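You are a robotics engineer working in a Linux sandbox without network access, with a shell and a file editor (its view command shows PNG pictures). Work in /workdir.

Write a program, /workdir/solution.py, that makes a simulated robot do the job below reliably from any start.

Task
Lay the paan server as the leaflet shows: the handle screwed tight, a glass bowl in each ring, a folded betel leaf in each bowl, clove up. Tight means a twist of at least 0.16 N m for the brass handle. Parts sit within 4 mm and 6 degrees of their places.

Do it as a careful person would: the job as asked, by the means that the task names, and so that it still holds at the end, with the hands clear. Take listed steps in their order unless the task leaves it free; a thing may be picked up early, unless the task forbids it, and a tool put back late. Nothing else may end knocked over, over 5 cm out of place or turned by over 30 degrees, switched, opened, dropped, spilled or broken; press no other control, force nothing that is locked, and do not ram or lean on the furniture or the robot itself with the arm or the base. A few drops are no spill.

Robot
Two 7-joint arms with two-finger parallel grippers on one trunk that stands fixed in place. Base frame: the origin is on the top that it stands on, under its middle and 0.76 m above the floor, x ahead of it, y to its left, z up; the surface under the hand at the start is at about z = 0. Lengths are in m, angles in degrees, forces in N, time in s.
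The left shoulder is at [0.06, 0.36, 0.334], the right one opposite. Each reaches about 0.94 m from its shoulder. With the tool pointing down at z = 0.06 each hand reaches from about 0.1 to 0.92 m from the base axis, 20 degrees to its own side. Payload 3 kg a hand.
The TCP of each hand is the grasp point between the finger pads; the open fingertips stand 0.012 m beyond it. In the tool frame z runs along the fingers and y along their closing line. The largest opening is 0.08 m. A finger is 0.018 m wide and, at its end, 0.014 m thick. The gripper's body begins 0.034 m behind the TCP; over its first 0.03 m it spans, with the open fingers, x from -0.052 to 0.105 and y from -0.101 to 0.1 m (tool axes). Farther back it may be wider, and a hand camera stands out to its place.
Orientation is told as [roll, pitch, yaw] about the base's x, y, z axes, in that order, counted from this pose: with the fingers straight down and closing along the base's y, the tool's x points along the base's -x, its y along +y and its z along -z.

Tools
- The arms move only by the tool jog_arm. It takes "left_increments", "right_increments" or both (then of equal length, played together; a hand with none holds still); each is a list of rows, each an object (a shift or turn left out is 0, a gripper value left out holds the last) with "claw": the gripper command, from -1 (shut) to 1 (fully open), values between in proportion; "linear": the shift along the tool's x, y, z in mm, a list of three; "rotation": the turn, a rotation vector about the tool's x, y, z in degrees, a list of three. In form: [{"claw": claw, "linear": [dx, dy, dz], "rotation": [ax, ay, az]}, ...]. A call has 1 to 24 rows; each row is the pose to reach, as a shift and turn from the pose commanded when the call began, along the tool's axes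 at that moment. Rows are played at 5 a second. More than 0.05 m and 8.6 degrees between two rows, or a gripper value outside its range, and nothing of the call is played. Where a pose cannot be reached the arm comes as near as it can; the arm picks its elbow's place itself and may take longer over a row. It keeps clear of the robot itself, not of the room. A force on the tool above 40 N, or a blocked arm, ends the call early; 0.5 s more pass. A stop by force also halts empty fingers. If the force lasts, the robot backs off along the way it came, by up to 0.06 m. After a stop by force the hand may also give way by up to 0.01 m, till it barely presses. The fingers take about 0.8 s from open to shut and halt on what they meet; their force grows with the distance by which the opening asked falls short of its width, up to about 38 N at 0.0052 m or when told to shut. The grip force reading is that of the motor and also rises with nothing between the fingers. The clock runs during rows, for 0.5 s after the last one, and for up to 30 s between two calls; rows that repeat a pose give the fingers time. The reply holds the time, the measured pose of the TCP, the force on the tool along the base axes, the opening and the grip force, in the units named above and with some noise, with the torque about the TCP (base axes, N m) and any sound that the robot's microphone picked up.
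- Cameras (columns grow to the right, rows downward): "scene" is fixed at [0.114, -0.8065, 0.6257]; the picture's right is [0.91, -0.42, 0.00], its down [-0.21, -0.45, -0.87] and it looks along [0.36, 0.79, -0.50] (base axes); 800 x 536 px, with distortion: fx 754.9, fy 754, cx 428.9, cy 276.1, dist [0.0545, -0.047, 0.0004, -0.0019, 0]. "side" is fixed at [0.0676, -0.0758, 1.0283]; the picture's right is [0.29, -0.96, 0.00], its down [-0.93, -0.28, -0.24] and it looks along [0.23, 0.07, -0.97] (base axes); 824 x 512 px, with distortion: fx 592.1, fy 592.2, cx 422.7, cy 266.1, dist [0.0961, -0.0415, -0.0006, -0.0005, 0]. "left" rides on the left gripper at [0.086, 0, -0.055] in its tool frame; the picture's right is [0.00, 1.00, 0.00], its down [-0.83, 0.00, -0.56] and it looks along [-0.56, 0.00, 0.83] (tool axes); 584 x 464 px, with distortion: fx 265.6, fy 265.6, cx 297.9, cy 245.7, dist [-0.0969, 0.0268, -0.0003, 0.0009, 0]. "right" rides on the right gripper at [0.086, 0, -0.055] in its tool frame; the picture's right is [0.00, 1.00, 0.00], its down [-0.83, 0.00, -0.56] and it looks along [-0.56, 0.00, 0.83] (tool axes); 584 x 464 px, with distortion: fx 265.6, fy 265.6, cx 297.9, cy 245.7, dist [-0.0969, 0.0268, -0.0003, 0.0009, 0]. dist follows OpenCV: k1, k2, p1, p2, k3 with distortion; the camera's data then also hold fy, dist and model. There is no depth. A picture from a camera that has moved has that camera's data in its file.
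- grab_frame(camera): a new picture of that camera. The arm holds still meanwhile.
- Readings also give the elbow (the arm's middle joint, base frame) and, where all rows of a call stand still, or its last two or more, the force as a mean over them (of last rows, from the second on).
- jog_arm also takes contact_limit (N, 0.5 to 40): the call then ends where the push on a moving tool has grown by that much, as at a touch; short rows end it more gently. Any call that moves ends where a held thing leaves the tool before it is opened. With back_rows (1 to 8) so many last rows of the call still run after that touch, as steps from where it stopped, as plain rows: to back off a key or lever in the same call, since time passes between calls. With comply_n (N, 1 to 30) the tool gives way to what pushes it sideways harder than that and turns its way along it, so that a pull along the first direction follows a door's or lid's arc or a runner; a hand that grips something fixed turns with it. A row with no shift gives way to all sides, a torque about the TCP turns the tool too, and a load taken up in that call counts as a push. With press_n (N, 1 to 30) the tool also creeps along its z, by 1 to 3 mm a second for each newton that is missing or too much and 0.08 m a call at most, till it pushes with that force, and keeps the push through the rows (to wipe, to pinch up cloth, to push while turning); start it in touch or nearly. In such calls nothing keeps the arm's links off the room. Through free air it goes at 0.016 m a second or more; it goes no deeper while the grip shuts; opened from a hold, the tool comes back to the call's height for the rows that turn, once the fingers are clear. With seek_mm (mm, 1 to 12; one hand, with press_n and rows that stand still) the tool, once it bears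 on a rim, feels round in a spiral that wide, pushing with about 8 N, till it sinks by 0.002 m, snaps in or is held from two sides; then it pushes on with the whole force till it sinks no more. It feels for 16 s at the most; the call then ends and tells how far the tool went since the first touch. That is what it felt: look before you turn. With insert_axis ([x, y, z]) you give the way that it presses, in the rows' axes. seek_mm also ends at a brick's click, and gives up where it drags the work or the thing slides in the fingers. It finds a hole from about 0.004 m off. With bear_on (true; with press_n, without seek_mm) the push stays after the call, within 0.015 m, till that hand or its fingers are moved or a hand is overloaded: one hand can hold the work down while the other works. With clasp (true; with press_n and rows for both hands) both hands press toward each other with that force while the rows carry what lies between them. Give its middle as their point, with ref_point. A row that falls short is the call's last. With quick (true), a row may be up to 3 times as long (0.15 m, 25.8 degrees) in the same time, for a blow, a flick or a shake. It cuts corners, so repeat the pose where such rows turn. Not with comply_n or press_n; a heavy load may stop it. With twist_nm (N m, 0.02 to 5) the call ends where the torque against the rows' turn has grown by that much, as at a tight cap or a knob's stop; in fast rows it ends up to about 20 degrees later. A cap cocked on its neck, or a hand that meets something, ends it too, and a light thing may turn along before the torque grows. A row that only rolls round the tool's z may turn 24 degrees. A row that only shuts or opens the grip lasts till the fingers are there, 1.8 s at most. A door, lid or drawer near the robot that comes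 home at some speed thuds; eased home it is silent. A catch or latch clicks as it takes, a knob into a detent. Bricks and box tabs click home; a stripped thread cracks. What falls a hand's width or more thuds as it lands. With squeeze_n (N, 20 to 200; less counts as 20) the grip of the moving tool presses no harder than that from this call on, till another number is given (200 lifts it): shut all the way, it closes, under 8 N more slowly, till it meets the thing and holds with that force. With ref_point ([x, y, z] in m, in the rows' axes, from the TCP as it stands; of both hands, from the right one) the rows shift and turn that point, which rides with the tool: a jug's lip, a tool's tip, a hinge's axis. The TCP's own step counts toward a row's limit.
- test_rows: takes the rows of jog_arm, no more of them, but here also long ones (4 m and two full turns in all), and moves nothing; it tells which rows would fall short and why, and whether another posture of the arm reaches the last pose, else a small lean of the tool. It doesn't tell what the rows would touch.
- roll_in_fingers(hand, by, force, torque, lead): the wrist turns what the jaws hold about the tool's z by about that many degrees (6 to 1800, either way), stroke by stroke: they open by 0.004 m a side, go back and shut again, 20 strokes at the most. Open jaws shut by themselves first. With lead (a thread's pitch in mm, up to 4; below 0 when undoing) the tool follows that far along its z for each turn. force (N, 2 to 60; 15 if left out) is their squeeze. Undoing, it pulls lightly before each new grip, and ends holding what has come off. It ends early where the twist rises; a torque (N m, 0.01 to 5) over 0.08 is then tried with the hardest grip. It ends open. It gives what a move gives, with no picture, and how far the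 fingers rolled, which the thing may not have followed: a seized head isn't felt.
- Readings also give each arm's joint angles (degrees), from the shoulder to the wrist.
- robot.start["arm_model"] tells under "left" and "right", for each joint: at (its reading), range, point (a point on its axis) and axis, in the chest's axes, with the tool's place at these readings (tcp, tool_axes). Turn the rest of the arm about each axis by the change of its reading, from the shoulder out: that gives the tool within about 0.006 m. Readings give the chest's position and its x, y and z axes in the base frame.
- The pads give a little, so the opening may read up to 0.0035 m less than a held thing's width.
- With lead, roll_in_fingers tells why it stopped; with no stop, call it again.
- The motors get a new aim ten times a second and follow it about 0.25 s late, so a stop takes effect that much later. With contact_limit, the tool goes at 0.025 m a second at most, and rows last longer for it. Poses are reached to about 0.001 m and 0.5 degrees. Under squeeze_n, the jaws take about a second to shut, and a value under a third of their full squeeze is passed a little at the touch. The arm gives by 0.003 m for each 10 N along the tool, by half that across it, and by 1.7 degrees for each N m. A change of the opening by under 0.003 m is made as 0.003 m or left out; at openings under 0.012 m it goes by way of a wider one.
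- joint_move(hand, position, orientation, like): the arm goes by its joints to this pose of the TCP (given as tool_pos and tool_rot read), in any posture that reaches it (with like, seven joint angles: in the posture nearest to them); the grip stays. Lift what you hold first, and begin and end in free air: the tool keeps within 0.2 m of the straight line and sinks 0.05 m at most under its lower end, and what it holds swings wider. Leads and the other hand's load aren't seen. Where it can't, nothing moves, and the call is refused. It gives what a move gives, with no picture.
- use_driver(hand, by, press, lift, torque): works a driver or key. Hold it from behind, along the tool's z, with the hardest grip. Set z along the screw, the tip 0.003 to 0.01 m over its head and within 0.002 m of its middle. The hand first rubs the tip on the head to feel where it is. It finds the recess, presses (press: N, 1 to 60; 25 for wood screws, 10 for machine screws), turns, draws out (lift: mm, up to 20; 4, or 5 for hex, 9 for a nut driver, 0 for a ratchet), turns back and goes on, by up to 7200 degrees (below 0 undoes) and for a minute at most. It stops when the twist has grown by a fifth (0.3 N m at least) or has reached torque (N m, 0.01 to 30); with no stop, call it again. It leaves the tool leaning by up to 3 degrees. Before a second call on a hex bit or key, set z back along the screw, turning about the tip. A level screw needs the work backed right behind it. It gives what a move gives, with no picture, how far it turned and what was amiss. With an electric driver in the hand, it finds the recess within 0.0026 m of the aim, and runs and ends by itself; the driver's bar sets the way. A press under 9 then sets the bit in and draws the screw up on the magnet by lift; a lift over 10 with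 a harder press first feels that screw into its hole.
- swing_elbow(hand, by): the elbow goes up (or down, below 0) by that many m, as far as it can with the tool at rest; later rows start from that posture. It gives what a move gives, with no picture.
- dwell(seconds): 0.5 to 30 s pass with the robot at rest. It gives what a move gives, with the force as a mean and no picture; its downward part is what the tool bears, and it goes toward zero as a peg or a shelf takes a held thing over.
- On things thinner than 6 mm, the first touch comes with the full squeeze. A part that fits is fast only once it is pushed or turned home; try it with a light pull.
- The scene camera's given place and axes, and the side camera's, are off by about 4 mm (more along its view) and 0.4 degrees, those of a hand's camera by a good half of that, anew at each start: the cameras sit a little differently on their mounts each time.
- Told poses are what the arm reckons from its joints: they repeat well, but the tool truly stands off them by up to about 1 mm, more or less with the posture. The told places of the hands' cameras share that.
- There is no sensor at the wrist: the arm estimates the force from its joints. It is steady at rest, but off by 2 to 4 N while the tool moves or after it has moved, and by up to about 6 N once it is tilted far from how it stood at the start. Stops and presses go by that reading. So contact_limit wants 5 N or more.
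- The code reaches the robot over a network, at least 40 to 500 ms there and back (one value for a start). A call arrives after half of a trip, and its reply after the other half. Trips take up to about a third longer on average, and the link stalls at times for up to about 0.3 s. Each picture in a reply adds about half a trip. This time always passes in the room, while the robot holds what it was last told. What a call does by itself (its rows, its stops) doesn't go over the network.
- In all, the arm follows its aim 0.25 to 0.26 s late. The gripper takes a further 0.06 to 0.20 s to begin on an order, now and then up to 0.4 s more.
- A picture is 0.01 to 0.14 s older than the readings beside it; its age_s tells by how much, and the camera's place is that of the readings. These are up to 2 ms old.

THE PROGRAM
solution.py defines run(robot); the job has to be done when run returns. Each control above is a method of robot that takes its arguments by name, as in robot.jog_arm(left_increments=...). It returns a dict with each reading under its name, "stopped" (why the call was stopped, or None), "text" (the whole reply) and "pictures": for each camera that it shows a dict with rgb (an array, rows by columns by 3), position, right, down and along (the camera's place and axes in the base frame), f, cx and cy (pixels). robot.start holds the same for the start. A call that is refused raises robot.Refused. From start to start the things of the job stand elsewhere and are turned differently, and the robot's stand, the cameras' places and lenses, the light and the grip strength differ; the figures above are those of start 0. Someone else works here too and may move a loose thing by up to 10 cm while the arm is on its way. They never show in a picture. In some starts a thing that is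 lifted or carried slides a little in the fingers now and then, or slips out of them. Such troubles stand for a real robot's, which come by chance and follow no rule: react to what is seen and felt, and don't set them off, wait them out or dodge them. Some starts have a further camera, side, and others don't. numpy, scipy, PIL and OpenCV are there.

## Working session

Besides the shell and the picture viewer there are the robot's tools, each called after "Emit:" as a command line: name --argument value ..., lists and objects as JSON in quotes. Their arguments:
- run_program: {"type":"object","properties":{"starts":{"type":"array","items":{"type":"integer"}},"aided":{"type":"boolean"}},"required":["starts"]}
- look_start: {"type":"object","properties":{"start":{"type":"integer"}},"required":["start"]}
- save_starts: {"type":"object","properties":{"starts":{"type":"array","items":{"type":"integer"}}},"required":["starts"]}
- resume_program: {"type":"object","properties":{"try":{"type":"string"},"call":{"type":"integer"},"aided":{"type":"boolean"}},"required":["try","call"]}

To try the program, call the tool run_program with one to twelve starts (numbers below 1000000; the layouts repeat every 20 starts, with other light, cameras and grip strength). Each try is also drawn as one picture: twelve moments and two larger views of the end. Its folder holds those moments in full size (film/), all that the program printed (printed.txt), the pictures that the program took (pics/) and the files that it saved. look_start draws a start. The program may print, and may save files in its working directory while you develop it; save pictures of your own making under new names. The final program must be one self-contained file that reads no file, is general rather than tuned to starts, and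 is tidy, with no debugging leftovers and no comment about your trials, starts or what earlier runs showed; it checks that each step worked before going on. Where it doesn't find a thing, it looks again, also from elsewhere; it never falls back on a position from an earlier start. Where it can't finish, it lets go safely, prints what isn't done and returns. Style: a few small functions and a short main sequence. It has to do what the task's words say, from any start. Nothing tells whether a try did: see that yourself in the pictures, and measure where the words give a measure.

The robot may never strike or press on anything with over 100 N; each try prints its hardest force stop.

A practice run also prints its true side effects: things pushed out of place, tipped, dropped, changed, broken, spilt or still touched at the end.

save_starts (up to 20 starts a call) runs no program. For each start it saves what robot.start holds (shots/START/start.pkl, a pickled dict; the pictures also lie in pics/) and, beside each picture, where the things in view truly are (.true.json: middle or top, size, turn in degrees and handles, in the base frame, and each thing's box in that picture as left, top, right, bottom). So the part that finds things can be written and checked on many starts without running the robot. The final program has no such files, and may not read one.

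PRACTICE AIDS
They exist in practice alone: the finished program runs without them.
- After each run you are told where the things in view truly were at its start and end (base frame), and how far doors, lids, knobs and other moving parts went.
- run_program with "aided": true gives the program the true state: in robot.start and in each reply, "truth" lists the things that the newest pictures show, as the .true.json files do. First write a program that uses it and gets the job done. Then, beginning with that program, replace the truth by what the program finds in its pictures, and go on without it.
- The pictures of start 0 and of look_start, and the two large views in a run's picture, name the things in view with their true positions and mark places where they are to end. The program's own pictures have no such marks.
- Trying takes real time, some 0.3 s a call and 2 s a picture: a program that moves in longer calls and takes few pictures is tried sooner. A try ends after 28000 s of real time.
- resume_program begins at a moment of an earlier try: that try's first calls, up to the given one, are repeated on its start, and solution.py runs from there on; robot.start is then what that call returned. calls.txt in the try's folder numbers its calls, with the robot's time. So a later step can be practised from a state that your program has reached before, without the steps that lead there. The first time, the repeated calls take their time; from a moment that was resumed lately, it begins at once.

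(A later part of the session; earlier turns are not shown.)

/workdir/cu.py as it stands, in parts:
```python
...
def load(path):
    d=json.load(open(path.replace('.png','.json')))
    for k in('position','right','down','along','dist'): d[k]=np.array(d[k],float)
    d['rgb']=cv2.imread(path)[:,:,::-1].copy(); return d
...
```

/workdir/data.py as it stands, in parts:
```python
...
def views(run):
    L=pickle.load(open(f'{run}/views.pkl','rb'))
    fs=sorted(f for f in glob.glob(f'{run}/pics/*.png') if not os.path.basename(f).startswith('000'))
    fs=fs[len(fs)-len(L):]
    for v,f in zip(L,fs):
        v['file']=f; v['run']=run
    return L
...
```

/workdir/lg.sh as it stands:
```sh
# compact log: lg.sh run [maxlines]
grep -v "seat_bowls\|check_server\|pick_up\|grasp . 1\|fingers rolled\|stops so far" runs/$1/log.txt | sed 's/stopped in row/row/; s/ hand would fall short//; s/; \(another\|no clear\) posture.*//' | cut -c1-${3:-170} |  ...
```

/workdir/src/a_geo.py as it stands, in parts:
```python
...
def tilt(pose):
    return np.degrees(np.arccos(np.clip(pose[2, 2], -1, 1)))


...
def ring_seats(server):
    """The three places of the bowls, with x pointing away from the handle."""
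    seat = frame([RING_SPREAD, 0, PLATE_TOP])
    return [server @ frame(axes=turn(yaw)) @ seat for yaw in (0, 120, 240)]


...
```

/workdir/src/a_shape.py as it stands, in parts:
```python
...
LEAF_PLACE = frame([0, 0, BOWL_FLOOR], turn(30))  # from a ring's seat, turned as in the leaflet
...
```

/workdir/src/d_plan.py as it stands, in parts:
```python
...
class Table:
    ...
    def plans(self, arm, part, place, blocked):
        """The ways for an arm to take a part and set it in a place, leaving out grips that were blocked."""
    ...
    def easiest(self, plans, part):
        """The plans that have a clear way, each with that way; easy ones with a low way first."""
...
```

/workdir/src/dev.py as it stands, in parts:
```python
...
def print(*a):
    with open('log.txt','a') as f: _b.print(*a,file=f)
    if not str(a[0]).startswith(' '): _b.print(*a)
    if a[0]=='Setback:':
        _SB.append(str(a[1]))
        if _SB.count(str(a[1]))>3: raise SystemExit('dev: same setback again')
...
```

View /workdir/runs/023_start52/film.png

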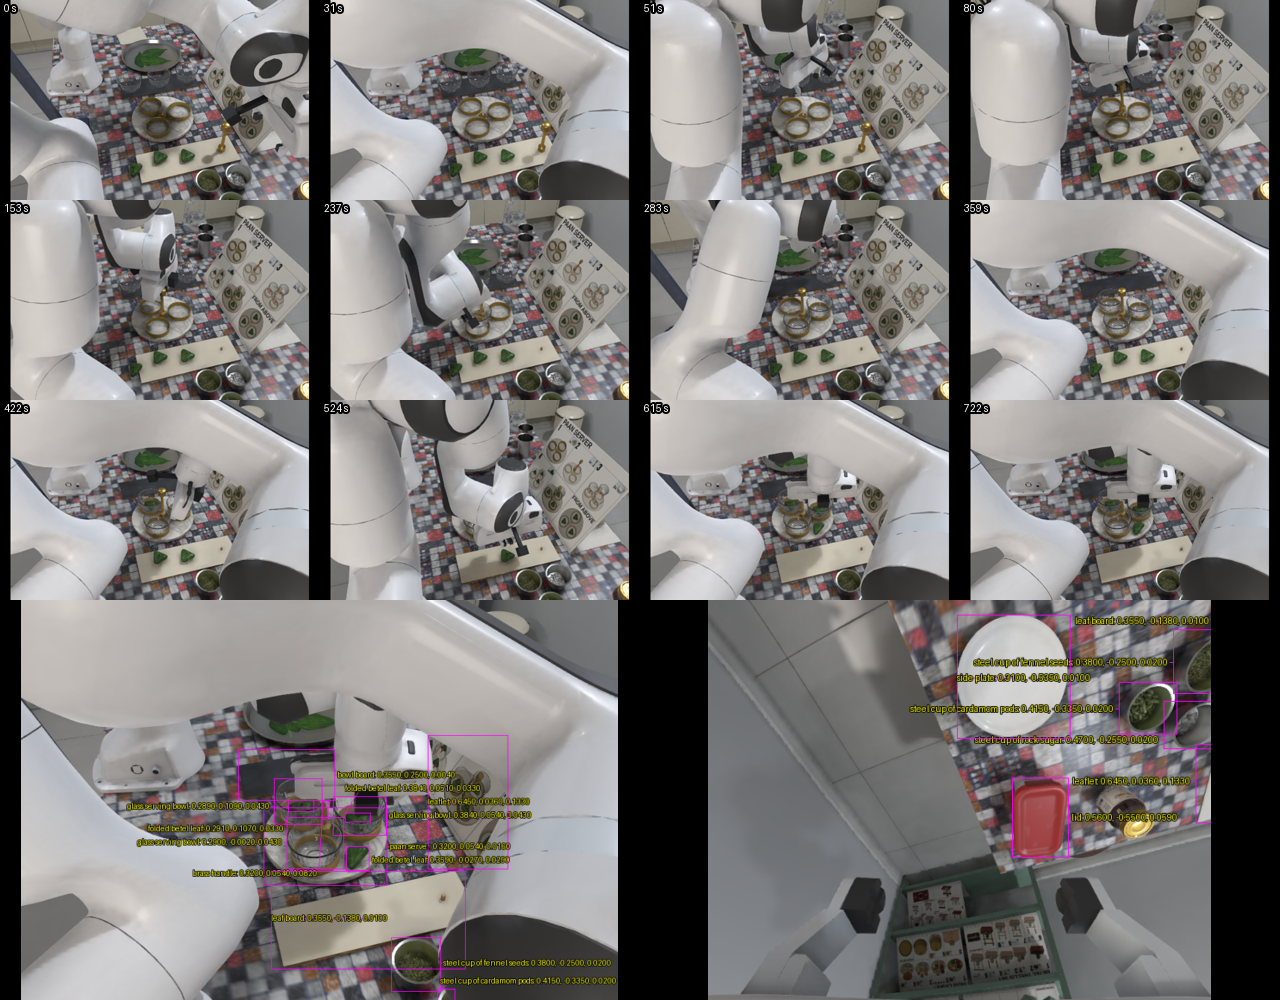

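```bash
cd /workdir && cat > t18.py <<'E'
import sys,re,pickle,glob
for run in sorted(sum([glob.glob('runs/'+a+'_*') for a in sys.argv[1:]],[])):
    V={v['call']:v for v in pickle.load(open(run+'/views.pkl','rb'))};o=run[5:]
    for l in open(run+'/log.txt'):
        if m:=re.match(r' grip (\d+) (\w) (0.004\d*) -> (\S+) (\S+)',l): o+='\n   %s %s %.1f/%s'%(m[2],m[3][:7],float(m[4])*1000,m[5])
        if m:=re.match(r' green (\d+) (\S+) (\S+)',l): o+='  [%.1f g%s]'%(V[int(m[1])]['opening']*1000,m[3])
        if m:=re.match(r'   stop .*held thing.* (\S+) (\S+)$',l): o+=' S(%s/%s)'%(m[1],m[2])
    print(o)
E
python3 t18.py 023; cat dent.py; cat src/x2.py | head -30
```

```text
023_start22
   l 0.0045 4.8/3.3  [4.8 g0.83] S(0.0048/2.7)  [4.8 g0.83]
   l 0.0045 4.8/2.4  [4.8 g0.96]  [4.8 g0.91] S(0.0048/2.7)
   l 0.0045 4.8/2.7  [4.4 g0.82]  [4.4 g0.83]
023_start30
   r 0.0045 4.7/3.0  [4.7 g0.88]  [4.7 g0.91]
   l 0.0045 4.7/2.4 S(0.0047/1.9)  [4.7 g0.93]  [4.7 g0.90]
   r 0.0045 5.5/0.0  [5.2 g0.02]
   r 0.0045 4.4/2.0  [4.7 g0.93]  [4.7 g0.94]
   r 0.0045 4.4/2.6
023_start33
   l 0.0045 4.8/1.6  [4.8 g0.89]  [4.8 g0.63]
   l 0.0045 4.8/2.0  [4.8 g0.83]  [4.8 g0.87]
   l 0.0045 4.4/2.2  [4.8 g0.88]  [4.8 g0.84]
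   r 0.0045 4.4/2.6
023_start41
   l 0.0045 4.5/1.1  [4.5 g0.74]  [4.5 g0.73]
   l 0.0045 5.4/0.0
   l 0.00445 4.3/0.7  [4.6 g0.87]  [4.6 g0.83] S(0.0045/5.0)
   l 0.0045 4.5/5.0  [4.3 g0.83]  [4.3 g0.88]
023_start45
   r 0.0045 4.6/3.6  [4.6 g0.80]  [4.6 g0.82]
   r 0.0045 4.6/2.9 S(0.0046/3.0)  [4.6 g0.90]  [4.6 g0.93]
   r 0.0045 2.4/37.4  [4.9 g0.76]  [4.9 g0.78]
   r 0.0045 4.2/2.9
023_start46
   l 0.0045 4.6/1.9  [4.6 g0.89]  [4.6 g0.86]
   l 0.0045 4.6/2.2 S(0.0046/2.6)  [4.6 g0.92]  [4.6 g0.90]
023_start47
   l 0.0045 4.8/1.3  [4.8 g0.83]  [4.8 g0.72]
   l 0.0045 4.6/2.5 S(0.0046/1.9)  [4.6 g0.91]  [4.6 g0.86]
   r 0.0045 5.1/1.3
   r 0.00445 4.8/2.6  [4.8 g0.91]  [4.8 g0.89]
023_start52
   r 0.0045 4.8/2.2  [4.8 g0.71]  [4.8 g0.70]
   l 0.0045 5.0/0.5  [5.0 g0.95]  [4.6 g0.00]
   r 0.0045 4.8/0.9  [4.9 g0.92]  [4.9 g0.95]
from off import *
import re
def measure(W,P):
    P=frame([*P[:2,3],min(LEVELS,key=lambda h:abs(h+.001-P[2,3]))],turn(bearing(P[:,0])))
    x=np.zeros(7)
    def sh(x): return Shape('green',[LEAF.pieces[0]@np.array([[1+x[3]/100,x[5]/100,0],[x[5]/100,1+x[4]/100,0],[0,0,1]])])
    po=lambda x:P@nudge([x[0],x[1],x[6],0,0,x[2]])
    for reach in (0.006,0.003,0.001):
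        E=[edges(w,sh(x),po(x),reach) for w in W]
        x=least_squares(lambda x:np.concatenate([(w.project(carried(po(x),sh(x).pieces[0]))@o[k].T).max(0)-(p[k]*o[k]).sum(1) for w,(_,p,o,k) in zip(W,E)]+[x*0.03]),x,loss='soft_l1').x
    return np.linalg.eigvalsh([[x[3],x[5]],[x[5],x[4]]]).round(0),po(x)
for run in sys.argv[1:]:
    run='runs/'+run;V=views(run);o=run[5:]+':'
    for l in open(run+'/log.txt'):
        if m:=re.match(r' clove (\d+) \w+ yaw ([\d.]+) leaf \[(.*?)\] t([\d.]+).* T(\d+)',l) or re.match(r' clove (\d+) \w+ yaw ([\d.]+) leaf \[(.*?)\] t(([\d]+))',l):
            if int(m[5])>12: continue
            W=[at(run,c) for c in [v['call'] for v in V if v['call']<=int(m[1])][-2:]]
            e,P=measure(W,frame(np.array(m[3].split(),float)/1000,turn(float(m[2]))))
            o+=' {%d,%d: %d %d}'%(*P[:2,3]*1000,*e)
        elif m:=re.match(r' grip (\d+) . (0.00[3-6]\d*) -> (\S+) (\S+)',l): o+=' %.1f>%.1f/%s'%(float(m[2])*1000,float(m[3])*1000,m[4])
        elif m:=re.match(r' grip (\d+) . 0.013 -> \S+ \S+ \[ *(\S+) +(\S+)',l): o+=' to(%d,%d)\n   '%(float(m[2])*1000,float(m[3])*1000)
    print(o)

def run(robot):
    import re,pickle
    np.set_printoptions(suppress=True,precision=3)
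    w=Worker(robot); L,R=w.arms; out=[]
    def jm(a,like): a.call("joint_move",hand=a.hand,position=a.rest[:3,3].tolist(),orientation=[0,0,20*a.side],like=like)
    for a in (R,L):
        a.rest=tool([0.5,0.62*a.side,0.37],20*a.side)
        a.move(a.aloft(),a.rest,step=0.045); jm(a,[-31,0,0,120,0,60,-10])
    def scan(a,tag,leans,dys,dirs):
        for P in ([0.145,-0.265,0.035],):
            b=bearing(np.subtract(P,R.shoulder))
            for d in dirs:
              for dy in dys:
                for lean in leans:
                    Q=frame(P,turn(b+d,lean)@turn(dy-180)@DOWN)
                    first=frame([.35,-0.15,.25],Q[:3,:3])
                    steps=a.path([a.pose,first,Q@frame([0,0,-0.06]),Q],0.15,45)
                    out.append((tag,d,dy,lean,len(steps),robot.test_rows(**a.rows(steps))['text']))
    scan(L,'plain',(0,15,30,45),(0,90,180,-90),(0,))
    scan(R,'right',(30,45,60),(0,180),(0,-40,40))
    jm(R,[47,0,-78,120,0,60,-10])
    scan(L,'tuck',(0,10,20,30,45),(0,45,-45,90,180,-90),(0,-30,30))
    pickle.dump(out,open('scan.pkl','wb'))
```

```bash
cd /workdir && sh lg.sh 023_start46 400 230 | grep -n "clove\|Setback\|test:\|survey" | cut -c1-200 | head -50; cat t14.py; cat t11.py
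```

```text
3: survey 40 8.5s stand 0.498 cups 3 [('h', 420, -189, 7, 0), ('l', 269, -202, 8, 0), ('l', 346, -214, 8, 0), ('l', 149, -246, 5, 33), ('b', 423, 199, 8, 0), ('b', 187, 200, 8, 0), ('b', 305, 200, 8, 
35: clove 150 True yaw 81.2 leaf [ 151 -245    5] t34.2 err [-0.2  0.5 -0.4] T32 y1.2
36:Setback: neither hand can get the leaf to its place
37: survey 172 6.8s stand 0.498 cups 4 [('h', 295, 4, 19, 0), ('l', 347, -214, 8, 0), ('l', 270, -202, 8, 0), ('l', 149, -247, 5, 33), ('b', 261, -52, 16, 0), ('b', 259, 56, 16, 0), ('b', 355, 5, 16, 
38: clove 190 True yaw 78.0 leaf [ 151 -245    5] t33.7 err [-0.3  0.6 -0.2] T32 y0.9
39:Setback: neither hand can get the leaf to its place
40: survey 210 8.0s stand 0.498 cups 3 [('h', 294, 3, 20, 0), ('l', 346, -214, 8, 0), ('l', 270, -202, 8, 0), ('l', 150, -245, 6, 34), ('b', 356, 5, 16, 0), ('b', 260, 57, 16, 0), ('b', 262, -51, 16, 
41: clove 228 True yaw 86.0 leaf [ 270 -202    8] t0.0 err [ 0.7 -0.1  0.5] T0 y0.0
47: clove 256 True yaw 92.0 leaf [ 347 -213    8] t0.0 err [-0.1 -0.2  0.5] T0 y-0.0
54: clove 284 True yaw 78.8 leaf [ 151 -246    5] t33.7 err [-0.3  0.4 -0.4] T32 y1.5
55:Setback: neither hand can get the leaf to its place
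56: survey 303 6.6s stand 0.498 cups 3 [('h', 294, 4, 19, 0), ('l', 356, 3, 22, 0), ('l', 148, -247, 5, 32), ('l', 261, 58, 22, 0), ('b', 355, 5, 16, 0), ('b', 261, -52, 16, 0), ('b', 259, 56, 16, 0)]
57: clove 321 True yaw 81.2 leaf [ 151 -246    5] t33.8 err [-0.4  0.4 -0.5] T32 y1.2
58:Setback: neither hand can get the leaf to its place
from off import *
run=sys.argv[1];n=int(sys.argv[2]);T=table(run,n)
P0=[f for f in fits(run) if f['n']==n][0]['pose']
leaf=T.at(LEAVES,P0); leaf.pose=P0; np.set_printoptions(precision=3);print(leaf.pose,carried(P0,[0,0,CLOVE_HEAD]))
arm=ARMS[0];posts=T.posts(leaf)
out=[]
for g,c,s in LEAVES.grips:
    for k in LEAVES.turns:
        P=leaf.pose@frame(axes=turn(k))@g
        h=arm.hull(P);f=carried(P,finger_points(0.013))
        out.append((round(T.room(np.r_[h,f],posts),3),round(T.room(arm.hull(raised(P,HOVER)),posts),3),c,round(arm.strain(P),2),round(f[:,2].min(),4),round(h[:,2].min(),3),np.round(P[:3,2],2).tolist(),round(arm.polar(P)[3])))
for o in sorted(out)[::-1][:14]: print(*o)
V=[v['call'] for v in views(run) if v['call']<=n][-2:]
cv2.imwrite('v/a.png',np.hstack([crop(w:=at(run,c),draw(w,LEAF,P0,z=4),P0[:3,3]+[0,0,.012],0.045,4,450) for c in V]))
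from off import *
import time,multiprocessing
def layout(s):
    T={}
    for f in glob.glob(f'shots/{s}/**/*.true.json',recursive=True):
        d=json.load(open(f));d=d if isinstance(d,list) else d.get('things',d)
        for t in d:
            if 'yaw' in t: T[t['name'],tuple(t['centre'])]=t
    seen=[]
    if os.path.exists(f'runs/009_start{s}'):
        V=views(f'runs/009_start{s}')
        for v in V[:2]:
            for t in v['truth']:
                if 'yaw' in t and not any(k[0]==t['name'] and np.linalg.norm(np.subtract(k[1],t['centre']))<0.01 for k in T): T[t['name'],tuple(t['centre'])]=t
        loadcal(); seen=[f.pose for f in find_leaves([mk(v) for v in V[:2]],(0.3,0),0.4) if f.match>0.7]
    T=list(T.values());g=lambda n:[t for t in T if n in t['name']]
    tb=Table(ARMS);tb.server=frame(g('paan server')[0]['centre'][:2]+[0]);tb.stand=g('leaflet')[0]['centre'][0]-0.096 if g('leaflet') else tb.server[0,3]+.243
    tb.cups=[tb.server@frame([x,y,0]) for x,y in((.11,-.39),(.165,-.31),(.075,-.305))]
    H=Part(HANDLES,frame(g('brass handle')[0]['centre'][:2]+[.008]))
    B=[Part(BOWLS,frame(t['centre'][:2]+[.008])) for t in g('glass serving bowl')]
    L=[Part(LEAVES,frame(t['centre'],turn(t['yaw']))@frame([-.004,0,-.012])) for t in g('folded betel')][:3]
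    for l in L:
        for p in seen:
            if apart(p,l.pose)<0.015 and tilt(p)>15: l.pose=p
    return tb,H,B,L
def one(a):
    s,seed=a;tb,H,B,L=layout(s);o=f'{s}: ';t0=time.time();tb.parts=[H]+B+L
    if seed:
        rg=np.random.default_rng(seed*100+s)
        for p in (B[rg.integers(3)],L[rg.integers(3)],H):
            for _ in range(50):
                q=frame(turn(rg.uniform(0,360))@[rg.uniform(.04,.1),0,0])@p.pose
                if tb.room(p.hull(q),tb.posts(p))>0.005: p.pose=q;break
    B.sort(key=lambda p:p.pose[0,3]);L.sort(key=lambda p:p.pose[0,3])
    def do(p,places):
        for pl in sorted(places,key=lambda q:-abs(q[1,3]-p.pose[1,3])):
            P=next(tb.easiest([x for a in ARMS for x in tb.plans(a,p,pl,[])],p),None)
            if P: break
        places[:]=[q for q in places if q is not pl]
        if not P: r=' NONE%s%s'%(p.kind.name[0],p.pose[:2,3].round(2))
        else:
            (c,a,pick,put,grip),rt=P
            r=' %s%s%.1f/%d/h%d'%(p.kind.name[0],a.hand[0].upper(),c,180.1-tilt(grip),1000*(rt[0]@inverse(grip))[2,3])
        p.pose=pl;return r
    o+=do(H,[raised(tb.server,0.019)]);S=ring_seats(tb.server)
    for b in B: o+=do(b,S)
    S=[raised(x@LEAF_PLACE,.025) for x in ring_seats(tb.server)]
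    for b in L: o+=do(b,S)
    if not seed and s%4==0:
        for l in L: tb.parts.remove(l)
        for x in ring_seats(tb.server): q=Part(LEAVES,x@LEAF_PLACE@nudge([4,2,0,0,0,12]));q.lift=.005;o+=do(q,[x@LEAF_PLACE])
    return o+' %.0fs'%(time.time()-t0)
if __name__=='__main__':
    with multiprocessing.Pool(min(os.cpu_count(),8)) as P:
        for o in P.imap(one,[(s,int(sys.argv[1])) for s in range(20)]): print(o,flush=True)
```

```bash
cd /workdir && sed -i "s/^P0=.*/V=[v['call'] for v in views(run) if v['call']<=n][-2:];P0=fit_leaf([at(run,c) for c in V],min(T.all(LEAVES),key=lambda p:p.pose[0,3]).pose).pose/" t14.py && cat >> t14.py <<'E'
for seat in ring_seats(T.server):
    pl=T.plans(arm,leaf,seat@LEAF_PLACE,[]);print(len(pl),[(round(p.cost,1),round(180-tilt(p.grip))) for p in pl],len(list(T.easiest(pl,leaf))))
E
python3 t14.py runs/023_start46 150
```

```text
[[ 0.756  0.634 -0.165  0.151]
 [-0.608  0.585 -0.537 -0.245]
 [-0.244  0.506  0.828  0.005]
 [ 0.     0.     0.     1.   ]] [ 0.147 -0.257  0.024]
0.015 0.015 6.6 0.0 0.0144 0.008 [-0.51, -0.32, -0.8] -2
0.013 0.013 6.6 0.0 0.0162 0.013 [-0.38, -0.4, -0.83] 7
0.009 0.009 6.6 0.0 0.0181 0.016 [-0.24, -0.47, -0.85] 15
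0.006 0.006 6.6 0.0 0.0184 0.017 [-0.09, -0.52, -0.85] 23
0.002 0.003 6.6 0.77 0.0088 -0.03 [-0.83, 0.3, -0.46] -53
0.001 0.003 5.5 0.0 0.013 0.021 [-0.52, -0.08, -0.85] -11
0.001 0.001 6.6 0.0 0.0165 0.014 [0.07, -0.55, -0.83] 32
0.001 0.001 5.5 0.0 0.0147 0.03 [-0.42, -0.17, -0.89] -2
-0.001 0.018 6.6 0.0 0.0127 0.003 [-0.62, -0.21, -0.75] -11
-0.002 -0.002 5.5 0.0 0.0166 0.035 [-0.31, -0.25, -0.92] 7
-0.003 -0.003 6.6 0.0 0.0146 0.009 [0.22, -0.55, -0.8] 41
-0.005 -0.005 5.5 0.0 0.0185 0.038 [-0.18, -0.31, -0.93] 15
-0.006 -0.006 5.5 0.77 0.0089 -0.014 [-0.71, 0.38, -0.59] -53
-0.008 0.003 5.5 0.0 0.0116 0.011 [-0.61, 0.03, -0.8] -21
0 [] 0
0 [] 0
0 [] 0
```

View /workdir/v/a.png

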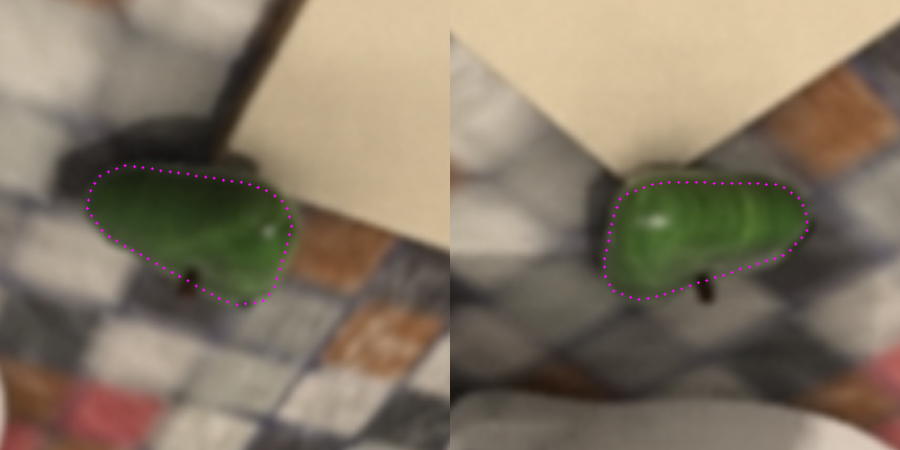

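```bash
cd /workdir && grep -n -A8 "^LEAVES\|^CLOVES" src_v1/a_shape.py | head -40; grep -n -A22 "def take\|def pinch" src_v1/*.py | head -60; for r in runs/01[3-9]_* runs/020_*; do echo $r $(grep -h "^ grip" $r/log.txt 2>/dev/null | awk '$4>0.03 && $4<0.044 {printf "%s>%s/%s ", $4,$6,$7}'); done | cut -c1-330
```

```text
63:LEAVES = Kind("leaf", LEAF,
64-              [(tool([0.004, 0, LEAF_WAIST], yaw, pitch, roll) @ frame([0, 0, -0.0055]),
65-                abs(pitch) / 12 + abs(roll) / 10 + 0.3 * (pitch < 0))
66-               for yaw in (90, -90) for pitch in np.outer((1, -1), (13, 18, 26, 34, 42)).flat
67-               for roll in (0, -10, 10)],
68-              (0, 120, 240), (0.051, 0.038, 0.043), 0.04, (3, 2, 4, 6, 6, 6), [(0.012, 0.025, 0.012)])
69:CLOVES = LEAVES._replace(grips=[(tool([0, 0, LEAF_TOP + 0.012], yaw, pitch), abs(pitch) / 5)
70-                                for yaw in range(0, 120, 10) for pitch in (0, 12, -12)],
71-                         openings=(0.012, 0.0048, 0.012), lift=0.03)
72-LEAF_PLACE = frame([0, 0, BOWL_FLOOR], turn(30))  # from a ring's seat, turned as in the leaflet
73-OVER_ALL = 0.18  # a height at which the empty hand clears the handle
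74-LIFT = 0.03  # how far a part is raised before it is carried
75-HOVER = 0.047  # the hand's height over a grip for a last look
src_v1/c_arm.py:127:    def take(self, opening):
src_v1/c_arm.py-128-        """Close the fingers to an opening, and anew a little further while they do not bear."""
src_v1/c_arm.py-129-        for closer in (0, 0.0003, 0.0006, 0.001):
src_v1/c_arm.py-130-            if closer:
src_v1/c_arm.py-131-                self.grip(opening + 0.007)
src_v1/c_arm.py-132-            self.grip(opening - closer)
src_v1/c_arm.py-133-            self.call("dwell", seconds=0.6)
src_v1/c_arm.py-134-            if self.holds() or not opening:
src_v1/c_arm.py-135-                return
src_v1/c_arm.py-136-
src_v1/c_arm.py-137-    def aloft(self):
src_v1/c_arm.py-138-        """The pose over this one that clears the things under it, far out the leaflet too."""
src_v1/c_arm.py-139-        return at_least(self.pose, np.interp(self.pose[0, 3], (0.35, 0.5), (OVER_ALL + 0.02, 0.33)))
src_v1/c_arm.py-140-
src_v1/c_arm.py-141-    def park(self):
src_v1/c_arm.py-142-        """Rest beside the work, with the elbow upright."""
src_v1/c_arm.py-143-        if not close(self.pose, self.rest, 0.02, 10):
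src_v1/c_arm.py-144-            self.move(self.aloft(), self.rest, step=0.045)
src_v1/c_arm.py-145-            if abs(self.joints[2]) > 15:
src_v1/c_arm.py-146-                with contextlib.suppress(self.robot.Refused):
src_v1/c_arm.py-147-                    self.call("joint_move", hand=self.hand, position=self.rest[:3, 3].tolist(),
src_v1/c_arm.py-148-                              orientation=[0, 0, 20 * self.side], like=[-43, -20, 0, 140, 0, 60, -23])
runs/013_start22
runs/014_start22
runs/015_start33
runs/015_start41
runs/016_start26 0.038>0.0382/0.4 0.038>0.0378/2.2 0.0377>0.038/1.4 0.043>0.0428/0.0 0.038>0.0367/3.0 0.043>0.0426/0.0
runs/016_start30 0.038>0.0385/3.0 0.043>0.0432/0.0 0.038>0.0367/4.3 0.043>0.0424/0.1 0.038>0.0367/2.6 0.043>0.0426/0.1 0.038>0.0382/2.3 0.043>0.0432/0.0
runs/016_start32 0.038>0.0389/2.1 0.043>0.0426/0.0 0.038>0.0386/2.0 0.043>0.0434/0.0 0.038>0.0389/2.5 0.043>0.0437/0.1
runs/016_start33 0.038>0.0384/2.1 0.043>0.0432/0.1 0.038>0.0388/1.9 0.043>0.0435/0.0
runs/017_start26
runs/018_start26
runs/019_start26
runs/020_start26
```

```bash
cd /workdir && cat runs/016_start3[023]/printed.txt | head -30; sed 's/0.00\[3-6\]\\d\*/0.03\\d*/; s/ \. 0.013 ->/ . 0.043 ->/' dent.py > dent2.py; python3 dent2.py 016_start30 016_start32 016_start33; grep -h "held\|grip" runs/016_start3[03]/log.txt | grep -A3 " 0.038 " | cut -c1-130 | head -40; python3 dent.py 023_start45 023_start41 023_start30
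```

```text
Setback: the right hand did not get there (out of reach)
Setback: neither hand can get the leaf to its place
Setback: neither hand can get the leaf to its place
Setback: the right hand did not get there (out of reach)
Setback: a bowl shows no leaf with its clove up
Setback: a leaf is not in sight
Setback: a bowl shows no leaf with its clove up
Setback: a bowl shows no leaf with its clove up
Setback: a leaf is not in sight
Setback: a bowl shows no leaf with its clove up
Not done: a leaf in each bowl
END calls 528 pics 135 clock 1108.1 real 1061
Setback: the server has moved
Setback: the server has moved
Setback: the left hand did not get there (stopped in row 16 (left hand): the force on the tool changed by as much as was asked; the commanded pose now lies on the row's line, as far along as the tool got)
Setback: neither hand can get the bowl to its place
Setback: neither hand can get the bowl to its place
Setback: neither hand can get the bowl to its place
Setback: neither hand can get the bowl to its place
Setback: neither hand can get the bowl to its place
Setback: neither hand can get the bowl to its place
Setback: neither hand can get the bowl to its place
Not done: a bowl in each ring, a leaf in each bowl
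END calls 427 pics 112 clock 909.6 real 915
Setback: neither hand can get the leaf to its place
Setback: neither hand can get the leaf to its place
Setback: neither hand can get the leaf to its place
Setback: the fingers met something beside the leaf
Setback: the left hand did not get there (out of reach)
Setback: the left hand did not get there (out of reach)
016_start30: {199,-76: 0 1} 38.0>38.5/3.0 to(196,-74)
    {198,-79: 0 2} 38.0>36.7/4.3 to(270,212)
    {308,-18: 0 0} 38.0>36.7/2.6 to(364,157)
    38.0>38.2/2.3 to(275,97)
    {367,153: 0 1} {367,153: 1 3} {367,156: 0 2} {367,155: 0 1} {367,156: 1 2}
016_start32: 38.0>38.9/2.1 to(287,111)
    {266,-120: 0 1} 38.0>38.6/2.0 to(387,54)
    {351,-137: 0 1} 38.0>38.9/2.5 to(293,-1)
    {384,51: 1 2} {402,83: -2 1}
016_start33: {324,-191: -1 -1} 38.0>38.4/2.1 to(219,61)
    {436,-50: 0 3} 38.0>38.8/1.9 to(321,2)
   
 grip 246 r 0.038 -> 0.0385 3.0 [ 0.1968 -0.0719  0.0245] [1.2, 15.4, 46.2] [0.3, 0.5, 2.1]
 fit 249 held r 1 m0.86 leaf [199 -74  36] t3.2 err [-1.4  1.6 -1.3] T0 y-0.9
 fit 252 held r 1 m0.81 leaf [183 124 123] t1.3 err [-1.6  0.  -0.6] T3 y-0.1
 fit 255 held r 1 m0.86 leaf [199 -75  47] t4.5 err [-0.7  1.8 -1.6] T2 y-0.8
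--
 grip 294 r 0.038 -> 0.0367 4.3 [ 0.1963 -0.0745  0.0255] [1.3, 16.2, 47.2] [1.8, 2.3, 0.6]
 fit 297 held r 1 m0.95 leaf [202 -71  31] t17.8 err [ 1.1  3.6 -7.9] T1 y2.0
 fit 300 held r 1 m0.86 leaf [272 209  86] t0.7 err [-0.1  2.1 -8.5] T17 y0.6
 grip 303 r 0.043 -> 0.0424 0.1 [0.2706 0.2127 0.0705] [-2.0, 33.9, 56.9] [1.0, 1.6, 1.0]
--
 grip 319 r 0.038 -> 0.0367 2.6 [ 0.3041 -0.0194  0.0246] [0.4, 11.6, 117.1] [0.2, 1.9, 1.7]
 fit 322 held r 1 m0.83 leaf [307 -19  37] t1.8 err [-1.8  0.2 -0.6] T0 y-1.9
 fit 325 held r 1 m0.77 leaf [367 155  86] t0.4 err [-1.   1.5 -1.2] T2 y-1.4
 grip 328 r 0.043 -> 0.0426 0.1 [0.3648 0.1576 0.0606] [-0.4, 13.6, 62.0] [2.0, 0.7, 1.0]
 grip 344 r 0.038 -> 0.0382 2.3 [0.1844 0.0036 0.0203] [7.5, 3.0, -169.5] [1.4, 1.5, 0.8]
 fit 347 held r 1 m0.86 leaf [191  -3  34] t34.7 err [-1.6 -0.  -0.7] T34 y1.9
 fit 349 held r 1 m0.54 leaf [272 101  86] t1.7 err [-2.   2.5 -0.4] T0 y1.8
   stop 351 stopped in row 10 (right hand): the held thing lef rows 10 from [0.2763, 0.0975, 0.1046] [0.6, 1.9, 0.0] to [0.2757, 0
--
 grip 240 r 0.038 -> 0.0384 2.1 [ 0.3221 -0.1877  0.026 ] [-0.2, 20.3, 58.9] [0.1, -1.1, 2.1]
 fit 243 held r 1 m0.86 leaf [ 325 -191   38] t1.7 err [-0.1 -0.3  0.6] T0 y-1.8
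 fit 246 held r 1 m0.75 leaf [223  60  88] t2.3 err [-0.1 -1.7  1.5] T2 y-1.3
 grip 249 r 0.043 -> 0.0432 0.1 [0.2198 0.0617 0.0621] [4.4, 20.6, 63.6] [0.8, -1.3, 2.3]
 grip 270 r 0.038 -> 0.0388 1.9 [ 0.4345 -0.0545  0.0166] [-1.8, -16.5, 4.4] [0.2, -0.1, 0.0]
 fit 273 held r 1 m0.81 leaf [437 -50  30] t2.0 err [ 1.   0.2 -0.6] T0 y-1.1
 fit 275 held r 1 m0.50 leaf [316   6  88] t2.5 err [0.  1.5 0.2] T2 y-0.8
 grip 278 r 0.043 -> 0.0435 0.0 [0.3217 0.0026 0.0709] [-3.4, -18.2, 121.2] [-1.0, 0.7, -0.9]
023_start45: {265,-61: -3 -1} 4.5>4.6/3.6 to(274,208)
    {396,-54: -3 -1} 4.5>4.6/2.9 to(368,153)
    4.5>2.4/37.4 to(273,98)
    {367,153: -1 1} {273,207: -1 2} {275,98: -1 3} 4.5>4.2/2.9 to(273,99)
    {273,100: -1 4}
023_start41: 4.5>4.5/1.1 to(220,59)
    {264,-182: -2 -1} 4.5>5.4/0.0 4.5>4.3/0.7 to(316,4)
    {339,-194: -2 -1} 4.5>4.5/5.0 to(220,-49)
    {314,4: -3 -1} {219,59: 0 1} {219,-49: 0 1}
023_start30: 4.5>4.7/3.0 to(271,209)
    {199,-76: 0 2} 4.5>4.7/2.4 to(367,156)
    {308,-20: -3 -1} 4.5>5.5/0.0 {308,-21: -3 -1} 4.5>4.4/2.0 to(272,99)
    {366,157: -1 2} 4.5>4.4/2.6 to(367,155)
    {366,155: 1 2} {273,212: -1 2} {272,100: 0 1}
```

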